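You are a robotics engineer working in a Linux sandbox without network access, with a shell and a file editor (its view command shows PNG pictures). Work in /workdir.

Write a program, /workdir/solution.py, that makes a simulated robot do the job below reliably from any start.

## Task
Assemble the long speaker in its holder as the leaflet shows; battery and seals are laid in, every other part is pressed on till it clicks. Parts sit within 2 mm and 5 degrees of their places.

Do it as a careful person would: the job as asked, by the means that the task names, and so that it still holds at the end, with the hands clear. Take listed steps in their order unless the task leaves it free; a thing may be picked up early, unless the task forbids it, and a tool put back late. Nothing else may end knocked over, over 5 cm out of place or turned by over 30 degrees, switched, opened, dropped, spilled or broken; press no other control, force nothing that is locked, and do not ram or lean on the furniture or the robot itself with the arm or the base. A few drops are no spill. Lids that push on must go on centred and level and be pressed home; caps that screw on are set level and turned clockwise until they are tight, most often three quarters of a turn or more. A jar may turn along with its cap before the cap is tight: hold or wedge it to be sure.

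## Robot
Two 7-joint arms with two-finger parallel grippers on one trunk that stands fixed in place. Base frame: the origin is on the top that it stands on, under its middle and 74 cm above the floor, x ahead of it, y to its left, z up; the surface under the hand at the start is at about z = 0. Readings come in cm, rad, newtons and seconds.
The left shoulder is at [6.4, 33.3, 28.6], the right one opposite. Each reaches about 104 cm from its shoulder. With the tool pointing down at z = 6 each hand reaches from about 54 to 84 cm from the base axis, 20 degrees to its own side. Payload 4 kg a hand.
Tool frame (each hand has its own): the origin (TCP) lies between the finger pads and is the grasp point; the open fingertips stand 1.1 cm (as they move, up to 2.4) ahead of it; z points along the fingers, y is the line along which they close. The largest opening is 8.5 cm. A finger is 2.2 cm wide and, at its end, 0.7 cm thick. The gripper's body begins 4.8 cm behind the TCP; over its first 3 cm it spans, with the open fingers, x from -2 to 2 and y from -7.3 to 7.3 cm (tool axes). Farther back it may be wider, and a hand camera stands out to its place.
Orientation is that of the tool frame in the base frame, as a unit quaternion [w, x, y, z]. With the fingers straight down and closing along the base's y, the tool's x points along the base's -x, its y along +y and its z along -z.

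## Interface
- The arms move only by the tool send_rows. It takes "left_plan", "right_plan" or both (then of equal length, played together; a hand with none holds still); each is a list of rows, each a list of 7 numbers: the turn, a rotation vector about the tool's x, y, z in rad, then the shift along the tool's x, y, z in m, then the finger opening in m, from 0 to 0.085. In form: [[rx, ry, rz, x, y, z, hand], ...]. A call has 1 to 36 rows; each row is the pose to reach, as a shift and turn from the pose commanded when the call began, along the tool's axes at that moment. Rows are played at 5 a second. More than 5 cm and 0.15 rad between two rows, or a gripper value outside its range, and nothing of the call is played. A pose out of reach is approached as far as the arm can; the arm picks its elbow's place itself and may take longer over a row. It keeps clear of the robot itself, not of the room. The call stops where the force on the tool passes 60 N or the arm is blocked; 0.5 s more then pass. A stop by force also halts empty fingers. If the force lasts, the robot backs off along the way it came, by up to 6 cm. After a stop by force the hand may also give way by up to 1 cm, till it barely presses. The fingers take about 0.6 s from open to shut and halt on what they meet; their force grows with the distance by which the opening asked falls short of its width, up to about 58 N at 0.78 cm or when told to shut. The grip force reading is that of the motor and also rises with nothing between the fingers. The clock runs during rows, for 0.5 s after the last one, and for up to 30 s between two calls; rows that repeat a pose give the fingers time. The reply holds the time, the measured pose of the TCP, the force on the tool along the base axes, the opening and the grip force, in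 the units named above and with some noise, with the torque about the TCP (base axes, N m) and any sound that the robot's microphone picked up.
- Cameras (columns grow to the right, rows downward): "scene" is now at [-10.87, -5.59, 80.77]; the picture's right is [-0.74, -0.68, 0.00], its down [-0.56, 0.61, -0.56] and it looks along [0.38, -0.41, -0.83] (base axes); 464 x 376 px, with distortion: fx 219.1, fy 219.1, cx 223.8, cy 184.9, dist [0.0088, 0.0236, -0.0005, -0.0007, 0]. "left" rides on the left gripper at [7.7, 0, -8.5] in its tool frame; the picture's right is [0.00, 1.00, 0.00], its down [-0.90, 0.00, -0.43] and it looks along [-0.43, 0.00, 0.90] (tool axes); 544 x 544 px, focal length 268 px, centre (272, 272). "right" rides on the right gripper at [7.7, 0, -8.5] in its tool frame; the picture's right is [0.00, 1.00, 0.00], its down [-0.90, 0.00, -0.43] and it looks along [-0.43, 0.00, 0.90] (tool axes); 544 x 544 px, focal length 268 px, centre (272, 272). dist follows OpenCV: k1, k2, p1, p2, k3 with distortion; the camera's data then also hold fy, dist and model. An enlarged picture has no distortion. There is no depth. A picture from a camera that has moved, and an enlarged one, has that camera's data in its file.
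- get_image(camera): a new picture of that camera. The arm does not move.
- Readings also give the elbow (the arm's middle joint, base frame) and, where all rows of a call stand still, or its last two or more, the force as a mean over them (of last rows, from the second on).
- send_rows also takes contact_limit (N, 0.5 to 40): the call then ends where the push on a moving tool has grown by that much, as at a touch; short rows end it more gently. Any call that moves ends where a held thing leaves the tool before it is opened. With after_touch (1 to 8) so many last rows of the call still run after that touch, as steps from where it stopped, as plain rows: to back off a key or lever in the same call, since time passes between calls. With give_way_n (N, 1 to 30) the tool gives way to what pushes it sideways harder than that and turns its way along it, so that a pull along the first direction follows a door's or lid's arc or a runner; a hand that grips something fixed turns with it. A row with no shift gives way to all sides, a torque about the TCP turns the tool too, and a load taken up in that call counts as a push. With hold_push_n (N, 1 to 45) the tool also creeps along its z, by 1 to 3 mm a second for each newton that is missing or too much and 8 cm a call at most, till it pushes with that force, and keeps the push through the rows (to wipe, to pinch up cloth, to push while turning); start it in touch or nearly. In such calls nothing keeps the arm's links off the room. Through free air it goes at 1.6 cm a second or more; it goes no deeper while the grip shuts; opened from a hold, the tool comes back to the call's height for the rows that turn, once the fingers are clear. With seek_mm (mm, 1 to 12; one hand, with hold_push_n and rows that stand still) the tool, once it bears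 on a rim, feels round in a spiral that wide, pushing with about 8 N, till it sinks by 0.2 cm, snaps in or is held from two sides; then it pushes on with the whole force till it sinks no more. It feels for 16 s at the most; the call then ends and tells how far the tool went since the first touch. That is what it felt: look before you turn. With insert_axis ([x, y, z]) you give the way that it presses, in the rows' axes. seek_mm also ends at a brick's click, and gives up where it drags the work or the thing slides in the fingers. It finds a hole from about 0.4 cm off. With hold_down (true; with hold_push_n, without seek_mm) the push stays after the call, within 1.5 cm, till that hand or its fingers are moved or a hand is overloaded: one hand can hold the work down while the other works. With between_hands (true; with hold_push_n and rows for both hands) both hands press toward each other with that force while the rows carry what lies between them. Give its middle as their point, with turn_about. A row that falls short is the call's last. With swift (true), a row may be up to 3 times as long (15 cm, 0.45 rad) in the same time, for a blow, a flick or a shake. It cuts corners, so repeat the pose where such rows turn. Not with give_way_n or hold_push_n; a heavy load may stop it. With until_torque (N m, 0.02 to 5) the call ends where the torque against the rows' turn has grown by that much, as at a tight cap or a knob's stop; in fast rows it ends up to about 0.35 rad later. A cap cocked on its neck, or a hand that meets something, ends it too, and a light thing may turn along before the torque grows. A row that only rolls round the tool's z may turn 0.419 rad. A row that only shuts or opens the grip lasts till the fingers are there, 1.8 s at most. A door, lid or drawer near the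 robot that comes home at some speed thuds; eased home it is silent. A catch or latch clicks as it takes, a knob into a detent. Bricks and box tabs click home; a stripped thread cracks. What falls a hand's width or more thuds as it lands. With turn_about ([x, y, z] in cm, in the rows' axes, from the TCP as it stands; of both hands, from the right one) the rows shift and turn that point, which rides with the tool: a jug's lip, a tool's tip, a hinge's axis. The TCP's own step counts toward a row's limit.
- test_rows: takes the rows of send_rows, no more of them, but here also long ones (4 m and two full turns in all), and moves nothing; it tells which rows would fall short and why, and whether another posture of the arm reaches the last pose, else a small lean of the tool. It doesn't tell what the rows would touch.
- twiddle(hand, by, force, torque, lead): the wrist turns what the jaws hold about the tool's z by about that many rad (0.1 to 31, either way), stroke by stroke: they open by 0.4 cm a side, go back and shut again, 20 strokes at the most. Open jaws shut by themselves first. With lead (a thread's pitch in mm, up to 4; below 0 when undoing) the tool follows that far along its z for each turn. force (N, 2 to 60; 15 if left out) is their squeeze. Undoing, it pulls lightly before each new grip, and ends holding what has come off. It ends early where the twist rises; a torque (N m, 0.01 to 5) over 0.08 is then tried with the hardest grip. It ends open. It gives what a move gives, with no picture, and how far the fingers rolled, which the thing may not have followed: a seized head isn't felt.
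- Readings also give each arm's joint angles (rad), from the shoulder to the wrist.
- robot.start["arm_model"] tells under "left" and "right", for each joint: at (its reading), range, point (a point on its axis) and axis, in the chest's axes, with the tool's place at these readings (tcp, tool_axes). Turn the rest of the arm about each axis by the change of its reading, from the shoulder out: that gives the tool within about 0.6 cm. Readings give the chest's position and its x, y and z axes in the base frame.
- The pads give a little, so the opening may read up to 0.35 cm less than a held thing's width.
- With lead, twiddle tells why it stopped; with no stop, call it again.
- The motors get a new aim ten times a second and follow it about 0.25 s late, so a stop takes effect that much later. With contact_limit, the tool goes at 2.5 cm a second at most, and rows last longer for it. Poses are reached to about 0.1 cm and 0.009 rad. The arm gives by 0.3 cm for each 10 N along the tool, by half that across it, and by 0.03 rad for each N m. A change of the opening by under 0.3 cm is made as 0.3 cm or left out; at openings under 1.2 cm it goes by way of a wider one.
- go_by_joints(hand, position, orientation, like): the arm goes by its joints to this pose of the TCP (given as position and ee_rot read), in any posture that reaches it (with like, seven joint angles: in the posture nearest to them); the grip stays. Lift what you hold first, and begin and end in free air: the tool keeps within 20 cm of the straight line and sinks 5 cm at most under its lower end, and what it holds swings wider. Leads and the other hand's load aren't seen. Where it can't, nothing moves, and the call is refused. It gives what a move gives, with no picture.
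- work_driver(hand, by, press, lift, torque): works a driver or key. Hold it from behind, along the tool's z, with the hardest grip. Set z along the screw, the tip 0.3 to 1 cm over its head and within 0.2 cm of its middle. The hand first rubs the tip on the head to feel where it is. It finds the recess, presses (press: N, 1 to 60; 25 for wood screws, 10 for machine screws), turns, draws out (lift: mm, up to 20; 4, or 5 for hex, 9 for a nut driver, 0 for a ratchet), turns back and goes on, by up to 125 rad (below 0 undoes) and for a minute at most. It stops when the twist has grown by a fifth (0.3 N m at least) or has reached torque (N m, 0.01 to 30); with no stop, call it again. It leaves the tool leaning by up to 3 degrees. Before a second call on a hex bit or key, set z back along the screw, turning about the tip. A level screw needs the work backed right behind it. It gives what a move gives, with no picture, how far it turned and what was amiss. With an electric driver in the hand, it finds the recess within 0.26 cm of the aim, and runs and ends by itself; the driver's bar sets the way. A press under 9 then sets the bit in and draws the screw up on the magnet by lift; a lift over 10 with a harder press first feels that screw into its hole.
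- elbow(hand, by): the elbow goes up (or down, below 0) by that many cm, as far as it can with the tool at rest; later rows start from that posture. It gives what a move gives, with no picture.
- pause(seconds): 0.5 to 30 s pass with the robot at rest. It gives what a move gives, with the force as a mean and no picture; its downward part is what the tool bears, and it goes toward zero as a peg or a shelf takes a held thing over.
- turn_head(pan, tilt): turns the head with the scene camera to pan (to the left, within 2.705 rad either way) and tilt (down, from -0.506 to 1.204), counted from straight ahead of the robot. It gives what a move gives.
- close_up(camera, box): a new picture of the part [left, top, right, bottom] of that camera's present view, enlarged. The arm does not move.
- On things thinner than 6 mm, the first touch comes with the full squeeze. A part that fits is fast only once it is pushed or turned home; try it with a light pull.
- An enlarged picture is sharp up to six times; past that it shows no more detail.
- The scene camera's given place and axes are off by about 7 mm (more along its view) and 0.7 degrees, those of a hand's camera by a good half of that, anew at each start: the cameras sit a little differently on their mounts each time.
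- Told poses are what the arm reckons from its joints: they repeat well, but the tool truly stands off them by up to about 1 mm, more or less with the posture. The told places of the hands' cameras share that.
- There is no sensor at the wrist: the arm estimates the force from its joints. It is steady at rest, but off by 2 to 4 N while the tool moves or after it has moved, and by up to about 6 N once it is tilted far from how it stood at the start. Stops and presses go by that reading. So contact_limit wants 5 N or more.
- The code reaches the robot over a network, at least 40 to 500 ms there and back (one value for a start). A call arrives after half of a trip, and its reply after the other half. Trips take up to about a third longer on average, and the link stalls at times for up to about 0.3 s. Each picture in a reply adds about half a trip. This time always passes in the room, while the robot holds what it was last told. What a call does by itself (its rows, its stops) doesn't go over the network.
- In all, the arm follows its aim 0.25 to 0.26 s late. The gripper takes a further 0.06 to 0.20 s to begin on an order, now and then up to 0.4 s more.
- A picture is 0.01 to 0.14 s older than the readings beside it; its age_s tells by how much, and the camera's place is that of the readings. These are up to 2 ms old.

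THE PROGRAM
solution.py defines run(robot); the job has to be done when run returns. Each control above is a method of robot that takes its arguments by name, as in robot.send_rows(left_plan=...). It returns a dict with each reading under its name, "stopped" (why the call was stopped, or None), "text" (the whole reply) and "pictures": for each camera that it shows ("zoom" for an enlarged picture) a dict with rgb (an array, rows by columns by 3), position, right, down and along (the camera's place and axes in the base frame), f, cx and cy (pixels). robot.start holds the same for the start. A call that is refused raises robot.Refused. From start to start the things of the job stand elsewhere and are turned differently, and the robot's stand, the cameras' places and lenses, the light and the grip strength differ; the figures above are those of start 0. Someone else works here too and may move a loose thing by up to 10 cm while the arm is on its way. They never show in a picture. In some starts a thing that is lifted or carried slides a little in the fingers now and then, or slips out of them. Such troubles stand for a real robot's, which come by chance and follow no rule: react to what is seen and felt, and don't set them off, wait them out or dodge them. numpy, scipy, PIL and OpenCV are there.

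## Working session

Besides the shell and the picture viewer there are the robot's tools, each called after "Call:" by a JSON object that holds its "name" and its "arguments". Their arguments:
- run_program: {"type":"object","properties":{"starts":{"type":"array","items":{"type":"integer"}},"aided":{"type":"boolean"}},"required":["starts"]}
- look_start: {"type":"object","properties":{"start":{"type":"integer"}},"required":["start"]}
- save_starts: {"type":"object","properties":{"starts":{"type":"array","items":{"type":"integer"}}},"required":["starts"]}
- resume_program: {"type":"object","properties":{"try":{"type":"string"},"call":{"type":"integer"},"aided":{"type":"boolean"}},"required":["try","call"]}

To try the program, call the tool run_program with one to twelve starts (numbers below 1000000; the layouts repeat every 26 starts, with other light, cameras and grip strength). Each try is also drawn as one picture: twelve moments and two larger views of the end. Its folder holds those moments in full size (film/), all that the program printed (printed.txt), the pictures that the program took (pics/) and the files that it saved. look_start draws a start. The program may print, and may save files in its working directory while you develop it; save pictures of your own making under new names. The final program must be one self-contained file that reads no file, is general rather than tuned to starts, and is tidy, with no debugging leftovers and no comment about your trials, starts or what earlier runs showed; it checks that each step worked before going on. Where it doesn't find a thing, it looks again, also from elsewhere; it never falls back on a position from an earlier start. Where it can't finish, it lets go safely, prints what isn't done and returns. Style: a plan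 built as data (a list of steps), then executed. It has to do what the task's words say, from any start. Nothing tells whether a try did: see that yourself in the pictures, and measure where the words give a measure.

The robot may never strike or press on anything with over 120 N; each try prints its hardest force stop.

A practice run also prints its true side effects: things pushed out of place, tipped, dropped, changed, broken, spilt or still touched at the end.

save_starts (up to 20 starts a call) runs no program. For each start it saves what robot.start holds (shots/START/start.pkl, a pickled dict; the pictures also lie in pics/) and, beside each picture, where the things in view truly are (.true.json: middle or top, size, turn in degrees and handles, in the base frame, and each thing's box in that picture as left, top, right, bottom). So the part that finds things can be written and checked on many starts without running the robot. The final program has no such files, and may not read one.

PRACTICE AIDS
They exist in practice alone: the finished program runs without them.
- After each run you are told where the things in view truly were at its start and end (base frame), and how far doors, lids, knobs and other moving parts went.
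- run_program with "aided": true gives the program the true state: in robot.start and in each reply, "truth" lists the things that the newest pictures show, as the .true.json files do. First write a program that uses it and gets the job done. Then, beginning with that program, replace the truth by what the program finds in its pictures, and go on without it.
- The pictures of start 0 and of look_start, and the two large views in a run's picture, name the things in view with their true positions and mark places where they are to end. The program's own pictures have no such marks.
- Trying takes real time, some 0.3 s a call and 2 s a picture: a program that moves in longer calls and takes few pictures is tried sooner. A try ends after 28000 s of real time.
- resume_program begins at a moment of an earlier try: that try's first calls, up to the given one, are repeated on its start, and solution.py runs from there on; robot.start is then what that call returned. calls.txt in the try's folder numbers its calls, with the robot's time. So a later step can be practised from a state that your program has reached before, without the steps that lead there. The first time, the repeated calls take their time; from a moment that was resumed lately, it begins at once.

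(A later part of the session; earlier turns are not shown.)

```bash
cd /workdir && cat src/a_geom.py src/b_models.py
```

```text
"""Assembles the long speaker in its holder, step by step as the leaflet shows.

Lengths are in cm and angles in rad unless a name says otherwise. A pose is a 4 x 4 matrix.
"""
from copy import copy
from dataclasses import astuple, dataclass, replace
from functools import cache, cached_property
from itertools import chain, islice, product, takewhile

import cv2
import numpy as np
from scipy import fft
from scipy.spatial.transform import Rotation


# ---------------------------------------------------------------- poses

def turn(axis, angle):
    cos, sin = np.cos(angle), np.sin(angle)
    if axis == "y":
        return np.array([[cos, 0, sin], [0, 1, 0], [-sin, 0, cos]])
    return np.array([[cos, -sin, 0], [sin, cos, 0], [0, 0, 1]])


def pose(position=(0, 0, 0), axes=None):
    result = np.eye(4)
    result[:3, 3] = position
    if axes is not None:
        result[:3, :3] = axes
    return result


def flat_pose(x, y, z, yaw):
    return pose((x, y, z), turn("z", yaw))


def nudge(step):
    """The pose for a step (x, y, z, rotation vector)."""
    return pose(step[:3], Rotation.from_rotvec(step[3:]).as_matrix())


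def step_of(frame):
    return np.r_[frame[:3, 3], Rotation.from_matrix(frame[:3, :3]).as_rotvec()]


def inverse(frame):
    return pose(-frame[:3, :3].T @ frame[:3, 3], frame[:3, :3].T)


def carry(frame, points):
    return np.asarray(points, float) @ frame[:3, :3].T + frame[:3, 3]


def shifted(frame, by):
    return pose(frame[:3, 3] + by, frame[:3, :3])


def at_height(frame, height):
    return pose((*frame[:2, 3], height), frame[:3, :3])


def on_table(frame):
    return flat_pose(*frame[:2, 3], 0, yaw_of(frame))


def yaw_of(frame):
    return np.arctan2(frame[1, 0], frame[0, 0])


def tilt_of(frame):
    return np.arccos(np.clip(frame[2, 2], -1, 1))


def angle_between(first, second):
    return np.linalg.norm(step_of(inverse(first) @ second)[3:])


def turned_about(frame, point, rotation):
    """The frame after a turn, given as a rotation vector, about a point of its own."""
    centre = carry(frame, point)
    return nudge(np.r_[centre, rotation]) @ shifted(frame, -centre)


def facing(direction):
    """Axes whose z points in the direction, and whose y is level."""
    return turn("z", np.arctan2(direction[1], direction[0])) @ turn("y", np.arctan2(np.hypot(*direction[:2]), direction[2]))


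def gap(first, second):
    """The distance between two poses, seen from above."""
    return np.linalg.norm(first[:2, 3] - second[:2, 3])


def unit(vectors):
    return vectors / np.maximum(np.linalg.norm(vectors, axis=-1, keepdims=True), 1e-9)


# ---------------------------------------------------------------- shapes

UP = np.array([0.0, 0.0, 1.0])


@dataclass(frozen=True)
class Block:
    """An upright prism over a rectangle with round corners; holes are blocks taken out of it."""
    x: float
    y: float
    length: float
    width: float
    foot: float
    top: float
    corner: float = 0.0
    bevel: float = 0.0
    holes: tuple = ()
    edges: str = "top foot side"
    colour: str = ""

    def moved(self, x, y, z):
        return replace(self, x=self.x + x, y=self.y + y, foot=self.foot + z, top=self.top + z,
                       holes=tuple(hole.moved(x, y, z) for hole in self.holes))

    @property
    def low(self):
        return np.array([self.x - self.length / 2, self.y - self.width / 2, self.foot])

    @property
    def high(self):
        return np.array([self.x + self.length / 2, self.y + self.width / 2, self.top])

    def outside(self, points):
        """How far points lie outside the outline, seen from above."""
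        a = np.abs(points[..., 0] - self.x) - self.length / 2 + self.corner
        b = np.abs(points[..., 1] - self.y) - self.width / 2 + self.corner
        side = np.hypot(np.maximum(a, 0), np.maximum(b, 0)) + np.minimum(np.maximum(a, b), 0) - self.corner
        for hole in self.holes:
            side = np.maximum(side, -hole.outside(points))
        return side

    def distance(self, points):
        side = self.outside(points)
        level = np.maximum(self.foot - points[..., 2], points[..., 2] - self.top)
        return np.hypot(np.maximum(side, 0), np.maximum(level, 0)) + np.minimum(np.maximum(side, level), 0)

    def hides(self, eye, points, grow=-0.02):
        """Which of the points the block hides from the eye."""
        rays = eye - points + 1e-9
        a, b = (self.low - grow - points) / rays, (self.high + grow - points) / rays
        enter = np.maximum(np.minimum(a, b).max(1), 0.004)
        leave = np.minimum(np.maximum(a, b).min(1), 1.0)
        hidden = enter < leave
        along = enter[hidden, None] + (leave - enter)[hidden, None] * np.linspace(0.01, 0.99, 7)
        inner = points[hidden, None] + along[..., None] * rays[hidden, None]
        hidden[hidden] = (self.outside(inner) < grow).any(1)
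        return hidden

    def outline(self, spacing):
        """Points round the outline, with their outward normals."""
        half = np.array([self.length, self.width]) / 2 - self.corner
        corners = half * np.array([[1, 1], [-1, 1], [-1, -1], [1, -1]])
        points, angles = [], []
        for k in range(4):
            start, end = corners[k - 1], corners[k]
            for t in spread(np.linalg.norm(end - start), spacing):
                points.append(start + (end - start) * t)
                angles.append(k * np.pi / 2)
            for t in spread(self.corner * np.pi / 2, spacing):
                points.append(end)
                angles.append((k + t) * np.pi / 2)
        normals = np.c_[np.cos(angles), np.sin(angles), np.zeros(len(angles))]
        return np.c_[np.reshape(points, (-1, 2)) + (self.x, self.y), normals[:, 2]] + self.corner * normals, normals

    def skin(self, spacing):
        """Points all over the block's surface."""
        heights = np.linspace(self.foot, self.top, int((self.top - self.foot) / spacing) + 2)
        faces = grid(self.low, self.high, (spacing, spacing, 99))
        return np.vstack([faces[self.outside(faces) <= 0], *(self.outline(spacing)[0] + height * UP for height in heights)])

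    def edge_samples(self, spacing, sign=1):
        """Rows of (core point, one face's normal, the other's, radius) along the block's edges."""
        points, normals = self.outline(spacing)
        normals = normals * sign
        rows = []
        for name, level, face in (("top", self.top, UP), ("foot", self.foot, -UP)):
            if name in self.edges:
                core = points + level * UP - self.bevel * (normals + face)
                rows.append(np.c_[core, normals, np.tile(np.r_[face, self.bevel], (len(core), 1))])
        if "side" in self.edges and sign > 0:
            radius, height = max(self.corner, self.bevel), self.top - self.foot - 2 * self.bevel
            for a, b in ((1, 1), (-1, 1), (-1, -1), (1, -1)):
                x, y = self.x + a * (self.length / 2 - radius), self.y + b * (self.width / 2 - radius)
                for t in spread(height, spacing):
                    rows.append([[x, y, self.foot + self.bevel + t * height, a, 0, 0, 0, b, 0, radius]])
        rows += [hole.edge_samples(spacing, -1) for hole in self.holes]
        return np.vstack(rows) if rows else np.zeros((0, 10))


def spread(length, spacing):
    count = int(length / spacing + 0.4321)
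    return (np.arange(count) + 0.5) / max(count, 1)


def grid(low, high, spacing):
    """Points that fill a box up to its sides, no farther apart than the spacing."""
    counts = np.ceil((high - low) / spacing).astype(int) + 1
    return np.stack(np.meshgrid(*map(np.linspace, low, high, counts)), axis=-1).reshape(-1, 3)


def rod(x, y, diameter, foot, top, **rest):
    return Block(x, y, diameter, diameter, foot, top, diameter / 2, **rest)


class Shape:
    """A body made of blocks, with its edges sampled at a spacing."""

    def __init__(self, spacing, *blocks):
        self.spacing, self.blocks = spacing, blocks
        self.samples = np.vstack([block.edge_samples(spacing) for block in blocks])
        self.low, self.high = np.min([block.low for block in blocks], 0), np.max([block.high for block in blocks], 0)
        self.middle = (self.low + self.high) / 2
        self.corners = grid(self.low, self.high, 999)
        self.radius = np.linalg.norm(self.high - self.low) / 2
        self.box = Block(*self.middle[:2], *(self.high - self.low)[:2], self.low[2], self.high[2])

    @cached_property
    def solids(self):
        """The blocks, with all that have no holes rolled into one whose measures are arrays."""
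        plain = [astuple(block)[:7] for block in self.blocks if not block.holes]
        return [block for block in self.blocks if block.holes] + ([Block(*np.transpose(plain))] if plain else [])

    def distance(self, points):
        return np.min([block.distance(points[:, None]).min(1) for block in self.solids], axis=0)

    def hides(self, eye, points, grow=-0.02):
        hidden = self.box.hides(eye, points, max(grow, 0.01))
        if hidden.any():
            hidden[hidden] = np.any([block.hides(eye, points[hidden], grow) for block in self.blocks], axis=0)
        return hidden

    @cached_property
    def hull(self):
        return Shape(50.0, self.box)

    @cached_property
    def sketch(self):
        """The shape with every edge that a picture might show, clear or not."""
        return Shape(self.spacing, *(replace(block, edges="top foot side") for block in self.blocks))

    @cached_property
    def skin(self):
        return np.vstack([block.skin(max(self.radius / 30, 0.14)) for block in self.blocks])

    @cached_property
    def paint(self):
        """For each colour, points on the faces that have it."""
        return {colour: np.vstack([block.skin(self.radius / 12) for block in self.blocks if block.colour == colour])
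                for colour in {block.colour for block in self.blocks} - {""}}

    def edges_seen(self, eye):
        """Points and directions of the edges that an eye (in the shape's frame) sees."""
        core, first, second = self.samples[:, :3], self.samples[:, 3:6], self.samples[:, 6:9]
        radius = self.samples[:, 9]
        sight, along, middle = unit(eye - core), np.cross(first, second), unit(first + second)
        faces = ((first * sight).sum(1) > 0).astype(int) + ((second * sight).sum(1) > 0)
        grazing = unit(np.cross(along, sight))
        grazing *= np.sign((grazing * middle).sum(1, keepdims=True))
        points = core + radius[:, None] * np.where(faces[:, None] == 1, grazing, middle)
        keep = (faces == 1) | (faces == 2) & (radius < 0.13)
        keep[keep] = ~self.hides(eye, points[keep] + 0.02 * sight[keep], -0.02 - self.blocks[0].bevel / 3)
        return points[keep], along[keep]


# ---------------------------------------------------------------- the speaker and its parts

BOTH = (1, -1)
ALONG, ACROSS = 0.0, np.pi / 2


@dataclass(frozen=True)
class Grip:
    """Where the fingers take a part: at (x, y), closing in a direction, on faces between two heights.

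    They come down wider than the part by the gape, and let go by opening by the slack and sliding along x. A grip that
    cannot seat the part only moves it. It holds as long as the hand's lean is between two angles.
    """
    x: float
    direction: float
    width: float
    low: float
    high: float
    slack: float = 0.5
    squeeze: float = 0.4
    slide: float = 0.0
    drop: float = 0.0
    seats: bool = True
    y: float = 0.0
    cost: float = 0.0
    leans: tuple = (0.0, 1.0)
    gape: float = 0.7

    @property
    def opening(self):
        return round(self.width + self.gape, 2)


def tips(x, opening, height, *directions):
    """Ways to set the fingertips on top of a part."""
    return tuple(Grip(x, direction, opening, height, height + 0.05, slack=0) for direction in directions)


@dataclass(frozen=True, eq=False)
class Kind:
    """A kind of part; it is the same in so many turns about its upright axis, and if reversible upside down too.

    A domed one has nearly the same outline either way up, but a rounded top and a flat underside.
    """
    name: str
    shape: Shape
    turns: int
    grips: tuple
    presses: tuple
    reversible: bool = False
    domed: bool = False


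ROUND = 24

FITTINGS = Shape(
    0.08,
    *(Block(x, 0, 0.25, 1.6, 1.2, 1.9, edges="top") for x in (-8.375, -1.625)),
    *(Block(x, 1.3 * side, 0.8, 0.3, 1.2, 1.9, edges="top") for x in (-7.2, -3.6) for side in BOTH),
    *(rod(x, 1.7 * side, 0.8, 1.2, 1.8, edges="top") for x in (1.2, 6.4, 8.4) for side in BOTH))

CAVITY = Block(0, 0, 18.4, 5, 1.2, 4.8, 0.2, edges="top")
THICK_WALLS = Shape(50.0, Block(0, 0, 24, 11, 0, 4.8, holes=(CAVITY,)))

SHELL = Shape(
    0.12,
    Block(0, 0, 19, 5.6, 0.8, 4.8, 0.5, edges="top", holes=(CAVITY,)),
    Block(0, 0, 19, 5.6, 0.8, 1.2, 0.5, edges=""),
    *FITTINGS.blocks)

HOLDER = Shape(
    0.2,
    Block(0, 0, 23.6, 9.6, 0, 0.8, edges="top"),
    *(Block(6.5 * end, 3.41 * side, 2.95, 1.15, 0.8, 2.6, bevel=0.15, colour="blue") for end in BOTH for side in BOTH),
    *(Block(10.11 * end, 0, 1.15, 2.95, 0.8, 2.6, bevel=0.15, colour="blue") for end in BOTH),
    *(rod(11 * end, 4 * side, size, 0.8, 0.85, edges="") for size in (0.25, 0.75) for end in BOTH for side in BOTH))

SHELL_IN_HOLDER = Shape(0.15, *SHELL.blocks, *HOLDER.blocks)

BATTERY = Kind("battery", Shape(
    0.08,
    Block(0, 0, 6.4, 2.2, 0, 1.6, 0.3, 0.3, colour="blue"),
    *(Block(2.4 * end, 0, 0.002, 2.22, 0.3, 1.3, edges="side") for end in BOTH),
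    *(Block(2.4 * end, 0, 0.002, 1.7, 1.5, 1.62, edges="top") for end in BOTH)),
    2, (Grip(2.75, ACROSS, 2.2, 0.8, 1.6, slack=0.1, slide=2.3),
        Grip(0, ACROSS, 2.2, 0.3, 1.4, seats=False), Grip(0, ALONG, 6.4, 0.3, 1.4, seats=False),
        Grip(0, ALONG, 6.4, 0.8, 1.6, seats=False)),
    tips(0, 0, 1.6, ALONG, ACROSS), reversible=True)

CLIP = Kind("clip", Shape(
    0.05,
    Block(0, 0, 1.4, 2.9, 1.0, 1.3, bevel=0.06, edges="top side", colour="white"),
    Block(0, 0, 1.4, 2.3, 1.0, 1.3, edges="foot"),
    *(Block(0, 1.3 * side, 1.4, 0.3, 0, 1.0, edges="foot side") for side in BOTH)),
    2, (Grip(0, ALONG, 1.4, 0.62, 1.3, drop=0.3), Grip(0, ACROSS, 2.9, 0.5, 1.3, seats=False, cost=1)),
    tips(0, 0, 1.3, ALONG, ACROSS))

BOARD = Kind("board", Shape(
    0.08,
    Block(0, 0, 8.2, 4.4, 0, 0.16, colour="green",
          holes=(rod(-3.6, -1.7, 0.47, 0, 0.16, edges="top"), rod(1.6, 1.7, 0.47, 0, 0.16, edges="top"))),
    Block(-2.7, 0, 1.8, 0.8, 0.16, 0.56),
    *(Block(0.2 + 0.3525 * fin, 0, 0.19, 1.6, 0.16, 1.56, edges="top") for fin in range(-2, 3)),
    Block(0.2, 0, 1.56, 1.56, 0.16, 1.45, edges=""),
    *(Block(2.8, y, 1.2, 1.2, 0.16, 0.86, edges="top") for y in (1.1, -1.5)),
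    rod(2.8, 1.1, 0.6, 0.86, 4.35, bevel=0.12, edges="top side"),
    rod(2.8, -1.5, 0.6, 0.86, 4.15, bevel=0.12, edges="top side"),
    *(rod(x, y, 0.56, 0.85, 0.86, edges="top") for x, y in ((-1.2, 1.6), (-0.4, 1.7), (0.4, -1.7)))),
    1, (Grip(0.2, ACROSS, 1.6, 0.96, 1.56, slack=0.4), Grip(0.2, ALONG, 1.6, 0.96, 1.56, slack=0.4)),
    tips(0.2, 0, 1.56, ALONG, ACROSS))

MODULE = Kind("module", Shape(
    0.05,
    Block(0, 0, 2.4, 1.4, 0.4, 0.6, edges="top side", colour="red"),
    Block(0, 0, 2.4, 0.9, 0.4, 0.5, edges="foot"),
    *(Block(0, 0.575 * side, 2.4, 0.25, 0, 0.4, edges="foot side") for side in BOTH),
    Block(0, 0, 1.6, 1.15, 0.6, 1.0, edges="top side")),
    2, (Grip(0, ACROSS, 1.4, 0.03, 0.6), Grip(0, ALONG, 2.4, 0.03, 0.6, seats=False)),
    tips(0, 0, 1.0, ALONG, ACROSS))

BAFFLE = Kind("baffle", Shape(
    0.1,
    Block(0, 0, 19, 5.6, 0.6, 1.0, 0.5, colour="black",
          holes=(*(rod(x, 0, 3.3, 0.6, 1.0, edges="foot") for x in (-6.6, 2.8)), rod(-1.9, 0, 2.85, 0.6, 1.0),
                 *(rod(7.6, y, 0.78, 0.6, 1.0) for y in (1.1, -1.5)))),
    *(rod(x, 0, 3.6, 1.0, 1.35, edges="top", holes=(rod(x, 0, 3.3, 1.0, 1.35, edges="top"),)) for x in (-6.6, 2.8)),
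    *(rod(x, 2.3 * side, 0.32, 1.0, 1.7, edges="") for x in (-9, 5.2) for side in BOTH),
    *(Block(0, 2.325 * side, 17, 0.25, 0, 0.6, edges="") for side in BOTH)),
    1, (Grip(0.3, ACROSS, 5.6, 0.45, 1.0, slack=0.8),
        *(Grip(5 * end, ACROSS, 5.6, 0.3, 1.0, seats=False, cost=3) for end in BOTH)),
    tips(0.3, 3.8, 1.0, ACROSS))

SEAL = Kind("seal", Shape(
    0.06,
    rod(0, 0, 4.4, 0, 0.4, colour="orange", holes=(rod(0, 0, 3.7, 0, 0.4),))),
    ROUND, (Grip(1.88, ALONG, 0.65, -0.06, 0.4, slack=0.7, squeeze=0.65, drop=0.42, leans=(0, 0.1)),
            Grip(2.03, ALONG, 0.65, -0.06, 0.1, slack=0.7, squeeze=0.65, drop=0.42, leans=(0.3, 0.7), cost=2)),
    tips(0, 3.4, 0.4, ALONG), reversible=True)

DRIVER = Kind("driver", Shape(
    0.06,
    rod(0, 0, 4.4, 1.87, 2.37, colour="black"),
    rod(0, 0, 3.22, 2.37, 2.4, edges="top", holes=(rod(0, 0, 2.5, 2.36, 2.38, edges="top"),)),
    rod(0, 0, 1.0, 2.37, 2.45, edges="", colour="copper"),
    rod(0, 0, 3.2, 1.6, 1.87, edges="foot"),
    rod(0, 0, 2.7, 1.3, 1.6, edges=""),
    rod(0, 0, 2.2, 0, 1.3, edges="foot side")),
    ROUND, (Grip(0, ALONG, 4.4, 1.75, 2.37),), tips(0, 3.3, 2.37, ALONG))

DISC = Kind("bass disc", Shape(
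    0.06,
    rod(0, 0, 3.6, 0.5, 0.9, colour="black"),
    rod(0, 0, 2.2, 0.9, 1.6, bevel=0.08, edges="top side"),
    rod(0, 0, 2.75, 0, 0.5)),
    ROUND, (Grip(0, ALONG, 2.2, 1.0, 1.55),), tips(0, 0, 1.6, ALONG))

BUTTON = Kind("button", Shape(
    0.04,
    rod(0, 0, 1.4, 0, 1.1, bevel=0.15, edges="top side", colour="orange"),
    rod(0, 0, 1.4, 0, 0.5, edges="foot")),
    ROUND, (Grip(0, ALONG, 1.4, 0.25, 1.05),), tips(0, 0, 1.1, ALONG), domed=True)

KNOB = Kind("knob", Shape(
    0.05,
    rod(0, 0, 1.94, 0, 1.5, bevel=0.22, edges="top side", colour="black"),
    rod(0, 0, 1.94, 0, 0.7, edges="foot")),
    ROUND, (Grip(0, ALONG, 2.0, 0.4, 1.45),), tips(0, 0, 1.5, ALONG), domed=True)

GRILLE = Kind("grille", Shape(
    0.1,
    Block(0, 0, 15.2, 5.6, 0, 1.6, 0.5, holes=(Block(0, 0, 14.6, 5.0, 0, 1.35, 0.2, edges="foot"),)),
    Block(0, 0, 14.6, 5.0, 1.35, 1.45, 0.2, edges="foot"),
    Block(0, 0, 14.8, 5.2, 1.45, 1.6, edges="", colour="white", holes=(Block(0, 0, 14.36, 4.76, 1.5, 1.6, edges="top"),)),
    Block(0, 0, 14.36, 4.76, 1.45, 1.5, edges="", colour="black")),
    2, (Grip(0, ACROSS, 5.6, 0.4, 1.6, slack=0.8),
        *(Grip(x, ACROSS, 5.6, 0.3, 1.6, seats=False, cost=3) for x in (3, 5.8))),
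    tips(0, 4.4, 1.6, ACROSS))

KINDS = GRILLE, BAFFLE, BOARD, BATTERY, SEAL, DRIVER, DISC, MODULE, BUTTON, KNOB, CLIP


# ---------------------------------------------------------------- the gripper

WIDE_OPEN = 8.5
DOWN = np.diag([-1.0, 1.0, -1.0])
MOUNT = pose((7.7, 0, -8.44), Rotation.from_euler("zy", (np.pi / 2, -0.4459)).as_matrix())


def tip_ahead(opening):
    """How far the fingertips stand ahead of the tool's origin."""
    return np.sqrt(33.05 - (opening / 2 - 0.57) ** 2) - 3.3


@cache
def gripper_shape(opening):
    """What the gripper hides from its own camera."""
    half, tip = opening / 2, tip_ahead(opening)
    fingers = [Block(0, side * (half + inner + thick / 2), wide, thick, tip - foot, tip - top, edges="")
               for side in BOTH
               for wide, inner, thick, top, foot in ((2.2, 0, 0.7, 0, 3.8), (1.5, 0.7, 0.7, 0.6, 3.8),
                                                     (2.8, 0.1, 3.4, 3.7, 6.5), (4.0, -0.3, 4.5, 5.5, 9.0))]
    return Shape(1.0, *fingers, Block(0, 0, 2.4, 8, -12, -4.8, edges=""), rod(0, 0, 7.6, -12, -7.2, edges=""))


@cache
def gripper_balls(opening):
    """Balls (x, y, z, radius) in the tool's frame that cover the hand and keep it clear of things."""
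    half, tip = opening / 2, tip_ahead(opening)
    pads = [(x, y, back, 0) for x in np.linspace(-1.1, 1.1, 5) for y in (0.12, 0.72) for back in (0, 0.5, 1.2, 2.0, 3.0)]
    carriers = [(x, 1.33, back, 0) for x in (-0.75, 0, 0.75) for back in (1.0, 1.7, 2.4, 3.1, 3.7)]
    knuckles = [(x, y, back, radius) for x in (-0.5, 0.5)
                for y, back, radius in ((1.2, 4.7, 0.9), (2.3, 5.3, 1.1), (2.0, 7.0, 1.8), (1.5, 9.0, 2.0))]
    fingers = [(x, side * (half + y), tip - back, radius) for x, y, back, radius in pads + carriers + knuckles
               for side in BOTH]
    body = [(0, 0, -7.3, 2.6), (0, 4.6, -9.5, 2.6), (0, -4.6, -9.5, 2.6), (8.2, 0, -9.8, 3.6), (5, 0, -12.5, 3.0),
            *((0, 0, -z, 4.8) for z in (12, 16, 20, 24, 28, 31))]
    return np.array(fingers + body)


class FingerEdges:
    """Edges of the wide open gripper that its own camera sees."""
    LINES = (((1.1, 4.88, -2.5), (1.1, 4.88, 0.4)), ((1.1, 4.39, -2.5), (1.1, 4.39, 0.4)),
             ((-1.1, 4.25, -2.4), (-1.1, 4.25, 0.4)), ((1.1, 4.45, -2.62), (1.1, 4.8, -2.62)),
             ((0.95, 4.4, 0.94), (0.95, 4.8, 0.94)), ((1.13, 0.85, -4.87), (1.13, 1.4, -4.87)),
             ((1.13, 0.1, -5.045), (1.13, 0.7, -4.895)))

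    def __init__(self):
        ends = np.array([np.multiply(line, (1, side, 1)) for line in self.LINES for side in BOTH])
        share = np.linspace(0, 1, 16)[:, None, None]
        self.points = (ends[:, 0] * (1 - share) + ends[:, 1] * share).reshape(-1, 3)
        self.directions = np.tile(unit(ends[:, 1] - ends[:, 0]), (len(share), 1))

    def edges_seen(self, eye):
        return self.points, self.directions
```

```bash
cd /workdir && cat src/c_vision.py src/d_arms.py
```

```text
# ---------------------------------------------------------------- fitting shapes to pictures

def camera_pose(picture):
    left, _, right = np.linalg.svd(np.c_[picture["right"], picture["down"], picture["along"]])
    return pose(picture["position"], left @ right)


class View:
    """A picture with its camera's pose, and the known (shape, frame) pairs that may hide things in it."""

    def __init__(self, picture, camera, known=()):
        self.rgb, self.camera, self.known, self.mask = picture["rgb"], camera, list(known), None
        self.eye, self.size = camera[:3, 3], np.array(self.rgb.shape[1::-1])
        self.focal, self.centre = picture["f"], np.array([picture["cx"], picture["cy"]]) - 0.5
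        self.tone = np.log(cv2.GaussianBlur(self.rgb.astype(np.float32), (0, 0), 0.8) + 20)

    def among(self, things):
        """The same view with more things known."""
        view = copy(self)
        view.known, view.mask = self.known + list(things), None
        return view

    def depth(self, points):
        return np.maximum((points - self.eye) @ self.camera[:3, 2], 1e-3)

    def project(self, points):
        return self.centre + self.focal * ((points - self.eye) @ self.camera[:3, :2]) / self.depth(points)[..., None]

    def shows(self, points):
        pixels = self.project(points)
        seen = ((pixels > 4) & (pixels < self.size - 5)).all(1)
        for shape, frame in self.known:
            back = inverse(frame)
            seen[seen] = ~shape.hides(carry(back, self.eye), carry(back, points[seen]), 0.06)
        return seen

    def edges(self, shape, frame):
        """The shape's visible edge points, their pixels and the edges' normals in the picture."""
        points, directions = shape.edges_seen(carry(inverse(frame), self.eye))
        points, directions = carry(frame, points), directions @ frame[:3, :3].T
        seen = self.shows(points)
        points, pixels = points[seen], self.project(points[seen])
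        tangents = unit(self.project(points + 1e-3 * directions[seen]) - pixels)
        return points, pixels, tangents[:, ::-1] * (-1, 1)

    def unexplained(self, pixels):
        """Which of the pixels are away from the edges of the known things."""
        if self.mask is None:
            self.mask = np.ones(self.tone.shape[:2], np.float32)
            for shape, frame in self.known:
                points = carry(frame, shape.sketch.edges_seen(carry(inverse(frame), self.eye))[0])
                points = points[self.shows(points + 0.2 * unit(self.eye - points))]
                for pixel, depth in zip(np.rint(self.project(points)).astype(int).tolist(), self.depth(points)):
                    cv2.circle(self.mask, pixel, round(0.16 * self.focal / depth), 0, -1)
        return sample(self.mask, pixels) > 0.5

    def support(self, shape, frame):
        """The normals of the shape's unexplained edge points, how well each is borne out, and their share of all."""
        points, pixels, normals = self.edges(shape, frame)
        fresh = self.unexplained(pixels[None])[0] if len(points) else []
        if sum(fresh) < 6:
            return np.zeros((0, 2)), np.zeros(0), 0.0
        weights = self.nearest_edges(pixels[fresh], normals[fresh], max(0.02 * self.focal / np.median(self.depth(points)), 1))[1]
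        return normals[fresh], 3 * weights / (1 + 2 * weights), sum(fresh) / len(shape.edges_seen(carry(inverse(frame), self.eye))[0])

    def evidence(self, shape, frame):
        """How much of the shape the unexplained edges bear out, from 0 to 1, in the direction where that is least."""
        normals, weights, share = self.support(shape, frame)
        expected = normals.T @ normals + 0.03 * max(len(normals), 1) * np.eye(2)
        return np.linalg.eigvals(np.linalg.solve(expected, (normals.T * weights) @ normals)).real.min() * min(share / 0.6, 1)

    def spot_behind(self, pixel):
        """Where the line of sight through a pixel meets the table or a known thing."""
        ray = self.camera[:3, :3] @ np.r_[(pixel - self.centre) / self.focal, 1]
        points = np.linspace(self.eye, self.eye + ray * self.eye[2] / max(-ray[2], 0.2), 200)[10:]
        inside = np.any([shape.distance(carry(inverse(frame), points)) < 0.2 for shape, frame in self.known], axis=0)
        return points[inside.argmax() if inside.any() else -1]

    def points_at(self, height):
        """For each pixel, the point at that height on its line of sight."""
        pixels = np.stack(np.meshgrid(*map(np.arange, self.size)), axis=-1)
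        rays = (pixels - self.centre) / self.focal @ self.camera[:3, :2].T + self.camera[:3, 2]
        return self.eye + rays * (height - self.eye[2]) / rays[..., 2:]

    def apart(self, shape, first, second):
        """How far apart the shape looks in two frames."""
        points = [carry(frame, shape.corners) for frame in (first, second)]
        pixels = np.linalg.norm(self.project(points[0]) - self.project(points[1]), axis=1)
        return (pixels * self.depth(points[0])).mean() / self.focal

    def nearest_edges(self, pixels, normals, reach):
        """For each pixel, the way along its normal to the likeliest edge, and that edge's weight."""
        span = int(3 * reach) + 3
        steps = np.arange(-span, span + 0.1, 0.5)
        line = pixels[:, None] + steps[:, None] * normals[:, None]
        aside = normals[:, None, ::-1] * (-1, 1)
        profile = np.mean([sample(self.tone, line + k * aside) for k in range(-2, 3)], axis=0)
        slope, steps = np.linalg.norm(profile[:, 4:] - profile[:, :-4], axis=2) / 2, steps[3:-3]
        before, here, after = slope[:, :-2], slope[:, 1:-1], slope[:, 2:]
        weight = (here >= before) * (here > after) * (here > 0.012) * here / (here + 0.06)
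        weight = weight * np.exp(-steps ** 2 / (2 * reach ** 2))
        best = np.arange(len(pixels)), weight.argmax(1)
        bend = np.minimum(before[best] - 2 * here[best] + after[best], -1e-9)
        return steps[best[1]] + 0.5 * np.clip(0.5 * (before[best] - after[best]) / bend, -1, 1), weight[best]

    def agreement(self, shape, frame, pivot, steps, grain):
        """How well the shape's edges lie along those in the picture after each of the pivot's steps."""
        points, _, normals = self.edges(shape, frame)
        if len(points) < 3:
            return np.zeros(len(steps))
        few = slice(None, None, len(points) // 160 + 1)
        local, blur = carry(inverse(pivot), points[few]), grain * self.focal / np.median(self.depth(points))
        moved = carry(pivot, local @ Rotation.from_rotvec(steps[:, 3:]).as_matrix().transpose(0, 2, 1) + steps[:, None, :3])
        pixels = self.project(moved).clip(0, self.size - 1)
        low, high = np.maximum(pixels.min((0, 1)) - 8, 0).astype(int), (pixels.max((0, 1)) + 8).astype(int)
        field = cv2.GaussianBlur(edge_field(self.tone[low[1]:high[1], low[0]:high[0]]), (0, 0), max(blur, 0.5))
        return (sample(field, pixels - low) * doubled(normals[few])).sum(2).mean(1)


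def sample(image, pixels):
    return cv2.remap(image, pixels.astype(np.float32), None, cv2.INTER_LINEAR, borderMode=cv2.BORDER_REPLICATE)


def doubled(directions):
    """Directions in a plane with their angles doubled, so that opposite ones are the same."""
    x, y = directions[..., 0], directions[..., 1]
    return np.stack([x * x - y * y, 2 * x * y], axis=-1)


def edge_field(tone):
    """For each pixel, the doubled normal of the edge through it, as long as the edge is clear (up to 1)."""
    slopes = np.stack([cv2.Sobel(tone, cv2.CV_32F, *order, scale=1 / 8) for order in ((1, 0), (0, 1))], axis=-1)
    strength = np.sqrt((slopes ** 2).sum((2, 3)))
    return doubled(slopes).sum(2) / (strength * (strength + 0.08) + 1e-9)[..., None]


@dataclass
class Fit:
    frame: np.ndarray
    match: float


SCATTER = np.random.default_rng(0).normal(size=(5000, 6))


def find(views, shape, frame, leeway, pivot=None, grain=0.06):
    """The best fit from the frame itself and from the likeliest of many poses round it."""
    pivot = frame if pivot is None else pivot
    steps, starts = SCATTER * leeway, [np.zeros(6)]
    scores = sum(view.agreement(shape, frame, pivot, steps, grain) for view in views)
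    for _ in range(3):
        starts.append(steps[scores.argmax()])
        scores[np.linalg.norm((steps - starts[-1]) * (1, 1, 1, 3, 3, 3), axis=1) < 3 * grain] = -1
    return max((fit(views, shape, frame, leeway, pivot, 2 * grain, start) for start in starts), key=lambda found: found.match)


def fit(views, shape, frame, leeway, pivot=None, reach=0.15, step=(0, 0, 0, 0, 0, 0)):
    """Moves the frame, beginning with the step, till the shape's edges lie on those in the views.

    The leeway tells how far it is likely to move along and about the pivot's axes.
    """
    pivot = frame if pivot is None else pivot
    held, stiffness = inverse(pivot) @ frame, np.diag(1 / np.maximum(leeway, 1e-5) ** 2)
    step, match = np.array(step, float), 0.0
    for width in np.geomspace(reach, 0.02, 5).tolist() + [0.02]:
        now = pivot @ nudge(step)
        rows = np.vstack([edge_rows(view, shape, now @ held, now, width) for view in views])
        if len(rows) < 12:
            return Fit(frame, 0.0)
        slopes, gaps, scales, weights = rows[:, :6], rows[:, 6], rows[:, 7], rows[:, 8]
        change = np.zeros(6)
        for _ in range(4):
            trust = weights / (1 + ((gaps - slopes @ change) / scales) ** 2) * 40 / len(rows) / (scales / 2) ** 2
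            change = np.linalg.solve((slopes.T * trust) @ slopes + stiffness, (slopes.T * trust) @ gaps - stiffness @ step)
        step, match = step + change, weights.mean()
    return Fit(pivot @ nudge(step) @ held, match)


def edge_rows(view, shape, frame, pivot, width):
    """For each edge point: its slopes by a step of the pivot, its gap, the gap's scale and a weight."""
    points, pixels, normals = view.edges(shape, frame)
    if len(points) < 3:
        return np.zeros((0, 9))
    pixel_size = view.depth(points) / view.focal
    reach = max(width / np.median(pixel_size), 1.0)
    gaps, weights = view.nearest_edges(pixels, normals, reach)
    outward = ((pixels - view.centre) * normals).sum(1) / view.focal
    slopes = np.c_[normals, -outward] @ view.camera[:3, :3].T @ pivot[:3, :3]
    return np.c_[slopes, np.cross(carry(inverse(pivot), points), slopes), gaps * pixel_size, reach * pixel_size, weights]


# ---------------------------------------------------------------- the arms

UPPER_ARM, FOREARM, WRIST_TO_TOOL = 42.08, 31.43, 30.95
SHOULDER = {"left": np.array([6.0, 33.0, 28.58]), "right": np.array([6.0, -33.0, 28.58])}
JOINT_SIGNS = {"left": np.array([-1, 1, 1, 1, 1, 1, 1]), "right": np.array([1, 1, -1, 1, -1, 1, -1])}
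JOINT_LOW = np.array([-2.6, -0.25, 0, 0.3, -2.0, 0.2, -np.pi])
JOINT_HIGH = np.array([2.6, 1.6, 0, 2.5, 2.0, 1.95, np.pi])
HALF_TURN = np.diag([-1.0, -1.0, 1.0])
GIVE = np.array([0.015, 0.015, 0.03])


class Trouble(Exception):
    """A step did not go as it should."""


class OutOfReach(Trouble):
    """The arm could not follow a move in the posture that it had."""


def joints_for(side, tool):
    """The joint angles for a tool pose, with the elbow up; the arm is stretched where the pose is too far."""
    wrist = tool[:3, 3] - WRIST_TO_TOOL * tool[:3, 2] - SHOULDER[side]
    bend = np.clip((wrist @ wrist - UPPER_ARM ** 2 - FOREARM ** 2) / (2 * UPPER_ARM * FOREARM), -1, 1)
    elbow, swing = np.arccos(bend), np.arctan2(wrist[1], wrist[0])
    lift = np.arctan2(np.hypot(*wrist[:2]), wrist[2]) - np.arctan2(FOREARM * np.sin(elbow), UPPER_ARM + FOREARM * bend)
    rest = (turn("z", swing) @ turn("y", lift + elbow)).T @ tool[:3, :3] @ HALF_TURN
    return np.array([swing, lift, 0, elbow, np.arctan2(rest[1, 2], rest[0, 2]), np.arccos(np.clip(rest[2, 2], -1, 1)),
                     np.arctan2(rest[2, 1], -rest[2, 0])])


def tool_at(side, joints):
    swing, lift, _, elbow = joints[:4]
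    upper, fore = turn("z", swing) @ turn("y", lift), turn("z", swing) @ turn("y", lift + elbow)
    axes = fore @ turn("z", joints[4]) @ turn("y", joints[5]) @ turn("z", joints[6]) @ HALF_TURN
    return pose(SHOULDER[side] + UPPER_ARM * upper[:, 2] + FOREARM * fore[:, 2] + WRIST_TO_TOOL * axes[:, 2], axes)


def give_of(side, tool):
    """How far the tool gives way to a force: a matrix in cm for each newton."""
    joints = joints_for(side, tool)
    levers = np.array([(tool_at(side, joints + 1e-3 * step) - tool_at(side, joints))[:3, 3] for step in np.eye(7)])
    return 10 * levers.T @ levers + 0.015 * (np.eye(3) + np.outer(tool[:3, 2], tool[:3, 2]))


def arm_balls(side, joints):
    """Balls that cover the upper arm and the forearm."""
    swing = turn("z", joints[0])
    elbow = SHOULDER[side] + UPPER_ARM * swing @ turn("y", joints[1])[:, 2]
    wrist = elbow + FOREARM * swing @ turn("y", joints[1] + joints[3])[:, 2]
    centres = np.vstack([np.linspace(SHOULDER[side], elbow, 6)[2:], np.linspace(elbow, wrist, 5)[1:]])
    return np.c_[centres, np.full(len(centres), 6.0)]


def reaches(side, tool, count=7):
    joints = joints_for(side, tool)
    return ((JOINT_LOW <= joints) & (joints <= JOINT_HIGH))[:count].all()


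def between(start, end, stride, swing=0.12):
    """Poses along the straight way from start to end, the end among them."""
    step = step_of(inverse(start) @ end)
    count = int(max(np.linalg.norm(step[:3]) / stride, np.linalg.norm(step[3:]) / swing)) + 1
    return [start @ nudge(step * (k + 1) / count) for k in range(count)]


class Hand:
    """One arm with its gripper and camera; held is the pose, in the tool's frame, of the part that it holds."""

    def __init__(self, robot, side):
        self.robot, self.side = robot, side
        self.mount_error, self.offset = None, np.zeros(3)
        self.opening, self.clicks, self.hard_stops = WIDE_OPEN, 0, 0
        self.part, self.held = None, None
        self.read(robot.start)
        self.aim = self.reading

    @property
    def pose(self):
        return shifted(self.reading, self.offset)

    def read(self, reply):
        axes = Rotation.from_quat(np.roll(reply[self.side + "_ee_rot"], -1)).as_matrix()
        self.reading = pose(reply[self.side + "_position"], axes)
        self.force = np.array(reply[self.side + "_wrist_force"])
        self.width = reply[self.side + "_width"]
        self.joints = reply[self.side + "_joint angles"] * JOINT_SIGNS[self.side]
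        self.stopped = reply["stopped"]
        self.hard_stops += any(sign in (self.stopped or "") for sign in ("passed its limit", "was blocked"))
        self.listen(reply)

    def listen(self, reply):
        self.clicks += "snap" in (reply.get("heard") or "")

    def feel_part(self):
        """Keeps track of the held part, and notices its loss."""
        if self.part:
            self.part.frame = self.pose @ self.held
            if self.width < self.opening + 0.12 or "left the tool" in (self.stopped or ""):
                self.part.lost, self.part = True, None
                raise Trouble("it is not between the fingers")

    def play(self, poses, loaded=False, **options):
        """Sends the tool through the poses in one call; tells why it was stopped, if it was."""
        goals = [shifted(goal, -self.offset) for goal in poses]
        steps = [step_of(inverse(self.aim) @ goal) for goal in goals]
        rows = [[*step[3:].tolist(), *(step[:3] / 100).tolist(), self.opening / 100] for step in steps]
        try:
            self.read(self.robot.send_rows(**{self.side + "_plan": rows}, **options))
        except self.robot.Refused as refusal:
            raise Trouble(f"a move of the {self.side} hand was refused: {refusal}") from None
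        lag = self.reading[:3, 3] - goals[-1][:3, 3]
        if loaded and not self.stopped:
            self.aim = goals[-1]
        elif self.stopped or np.linalg.norm(lag) > 0.4:
            self.aim = shifted(self.reading, -GIVE * self.force)
        elif np.linalg.norm(self.force) < 5:
            self.aim = shifted(pose(goals[-1][:3, 3], self.reading[:3, :3]), 0.35 * lag)
        else:
            self.aim = goals[-1]
        self.feel_part()
        return self.stopped

    def follow(self, waypoints, stride=3.0, **options):
        """Sends the tool along straight lines; a repeated waypoint is a rest."""
        poses = [shifted(self.aim, self.offset)]
        for waypoint in waypoints:
            poses += between(poses[-1], waypoint, stride)
        for chunk in (poses[first:first + 22] for first in range(1, len(poses), 22)):
            if self.play(chunk, **options) or np.linalg.norm(self.pose[:3, 3] - chunk[-1][:3, 3]) > 0.8:
                return self.stopped or "it fell short"
        return None

    def go(self, *waypoints, stride=3.0, **options):
        """A move that has to arrive."""
        stopped = self.follow([*waypoints, waypoints[-1]], stride, **options)
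        if stopped:
            raise (Trouble if self.stopped else OutOfReach)(f"the {self.side} hand did not arrive: {stopped}")

    def swing_to(self, joints):
        """Goes by the joints, which also puts the elbow up; tells whether the arm was willing to."""
        goal = tool_at(self.side, joints)
        orientation = np.roll(Rotation.from_matrix(goal[:3, :3]).as_quat(), 1).tolist()
        try:
            self.read(self.robot.go_by_joints(hand=self.side, position=goal[:3, 3].tolist(), orientation=orientation,
                                              like=(joints * JOINT_SIGNS[self.side]).tolist()))
        except self.robot.Refused:
            return False
        self.aim = self.reading if self.stopped else pose(goal[:3, 3], self.reading[:3, :3])
        self.feel_part()
        if self.stopped:
            raise Trouble(f"the {self.side} hand did not arrive: {self.stopped}")
        return True

    def lift_elbow(self):
        """Puts the elbow up again where it has drifted aside."""
        if abs(self.joints[2]) > 0.5:
            try:
                self.read(self.robot.elbow(hand=self.side, by=15))
            except self.robot.Refused:
                return
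            self.feel_part()

    def winding(self):
        """The whole turns that the last joint has made."""
        return 2 * np.pi * round((self.joints[6] - joints_for(self.side, self.pose)[6]) / (2 * np.pi))

    def rise(self, height, stride=1.5):
        self.go(shifted(self.pose, height * UP), stride=stride)

    def press(self, force, depth):
        """Presses straight down till a click, the force or the depth is reached or the hand skids, and lets up again."""
        start, rest, clicks = self.pose, self.force.clip(-2, 2), self.clicks
        lead, give = np.zeros(3), give_of(self.side, start) @ UP
        for _ in range(8):
            missing, moved = (force * UP + rest - self.force).clip(-14, 14), self.pose[:3, 3] - start[:3, 3]
            if self.clicks > clicks or missing[2] < 3 or moved[2] < -depth or np.linalg.norm(moved[:2]) > 0.35:
                break
            lead -= 0.9 * give * missing[2] + GIVE * missing * (1, 1, 0)
            if self.play([shifted(start, lead)] * 2, loaded=True):
                break
        self.play([at_height(start, self.pose[2, 3] + 0.05)] * 2)

    def set_opening(self, opening):
        self.opening = float(np.clip(opening, 0, WIDE_OPEN))
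        self.play([shifted(self.aim, self.offset)] * 2)

    def release(self, height):
        self.part = None
        self.set_opening(self.width + 1.0)
        self.rise(height)

    def picture(self, box):
        reply = self.robot.close_up(camera=self.side, box=[float(edge) for edge in box])
        self.listen(reply)
        return reply["pictures"]["zoom"]

    def box_round(self, points):
        """The square part of the camera's view that holds the points."""
        seen = carry(inverse(self.pose @ MOUNT @ self.mount_error), points)
        pixels = np.clip(272 + 267.9 * seen[:, :2] / np.maximum(seen[:, 2:], 1), 0, 544)
        half = np.clip(np.ptp(pixels, axis=0).max() / 2 + 8, 46, 272)
        middle = np.clip((pixels.min(0) + pixels.max(0)) / 2, half, 544 - half)
        return np.r_[middle - half, middle + half]

    def view_of(self, picture):
        camera = camera_pose(picture)
        tool = camera @ inverse(MOUNT)
        self.offset = tool[:3, 3] - self.reading[:3, 3]
        return View(picture, camera @ self.mount_error, [(gripper_shape(round(self.width, 1)), tool)])

    def look_at(self, shape, frame, margin, things=()):
        """An enlarged view of a shape and of a margin round it."""
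        points = carry(frame, shape.corners + margin * np.sign(shape.corners - shape.middle) * (1, 1, 0))
        return self.view_of(self.picture(self.box_round(points))).among(things)

    def look_round(self):
        """The camera's whole view, put together from four enlarged pictures."""
        tiles = [[self.picture((x, y, x + 272, y + 272)) for x in (0, 272)] for y in (0, 272)]
        whole = np.vstack([np.hstack([tile["rgb"] for tile in row]) for row in tiles])
        return self.view_of({**tiles[0][0], "rgb": whole})

    def calibrate(self):
        """Finds how the camera really sits, from the edges of the open fingers."""
        boxes = ((40, 270, 230, 460), (314, 270, 504, 460), (182, 364, 362, 544))
        views = [View(self.picture(box), MOUNT) for box in boxes]
        rough = find(views, FingerEdges(), np.eye(4), (0.45, 0.45, 0.7, 0.004, 0.004, 0.005), MOUNT, 0.1).frame
        best = find(views, FingerEdges(), rough, (0.15, 0.15, 0.2, 0.006, 0.006, 0.006), rough @ MOUNT, 0.05)
        if best.match < 0.6:
            raise Trouble(f"the {self.side} camera does not see its fingers well")
        self.mount_error = inverse(best.frame @ MOUNT) @ MOUNT
```

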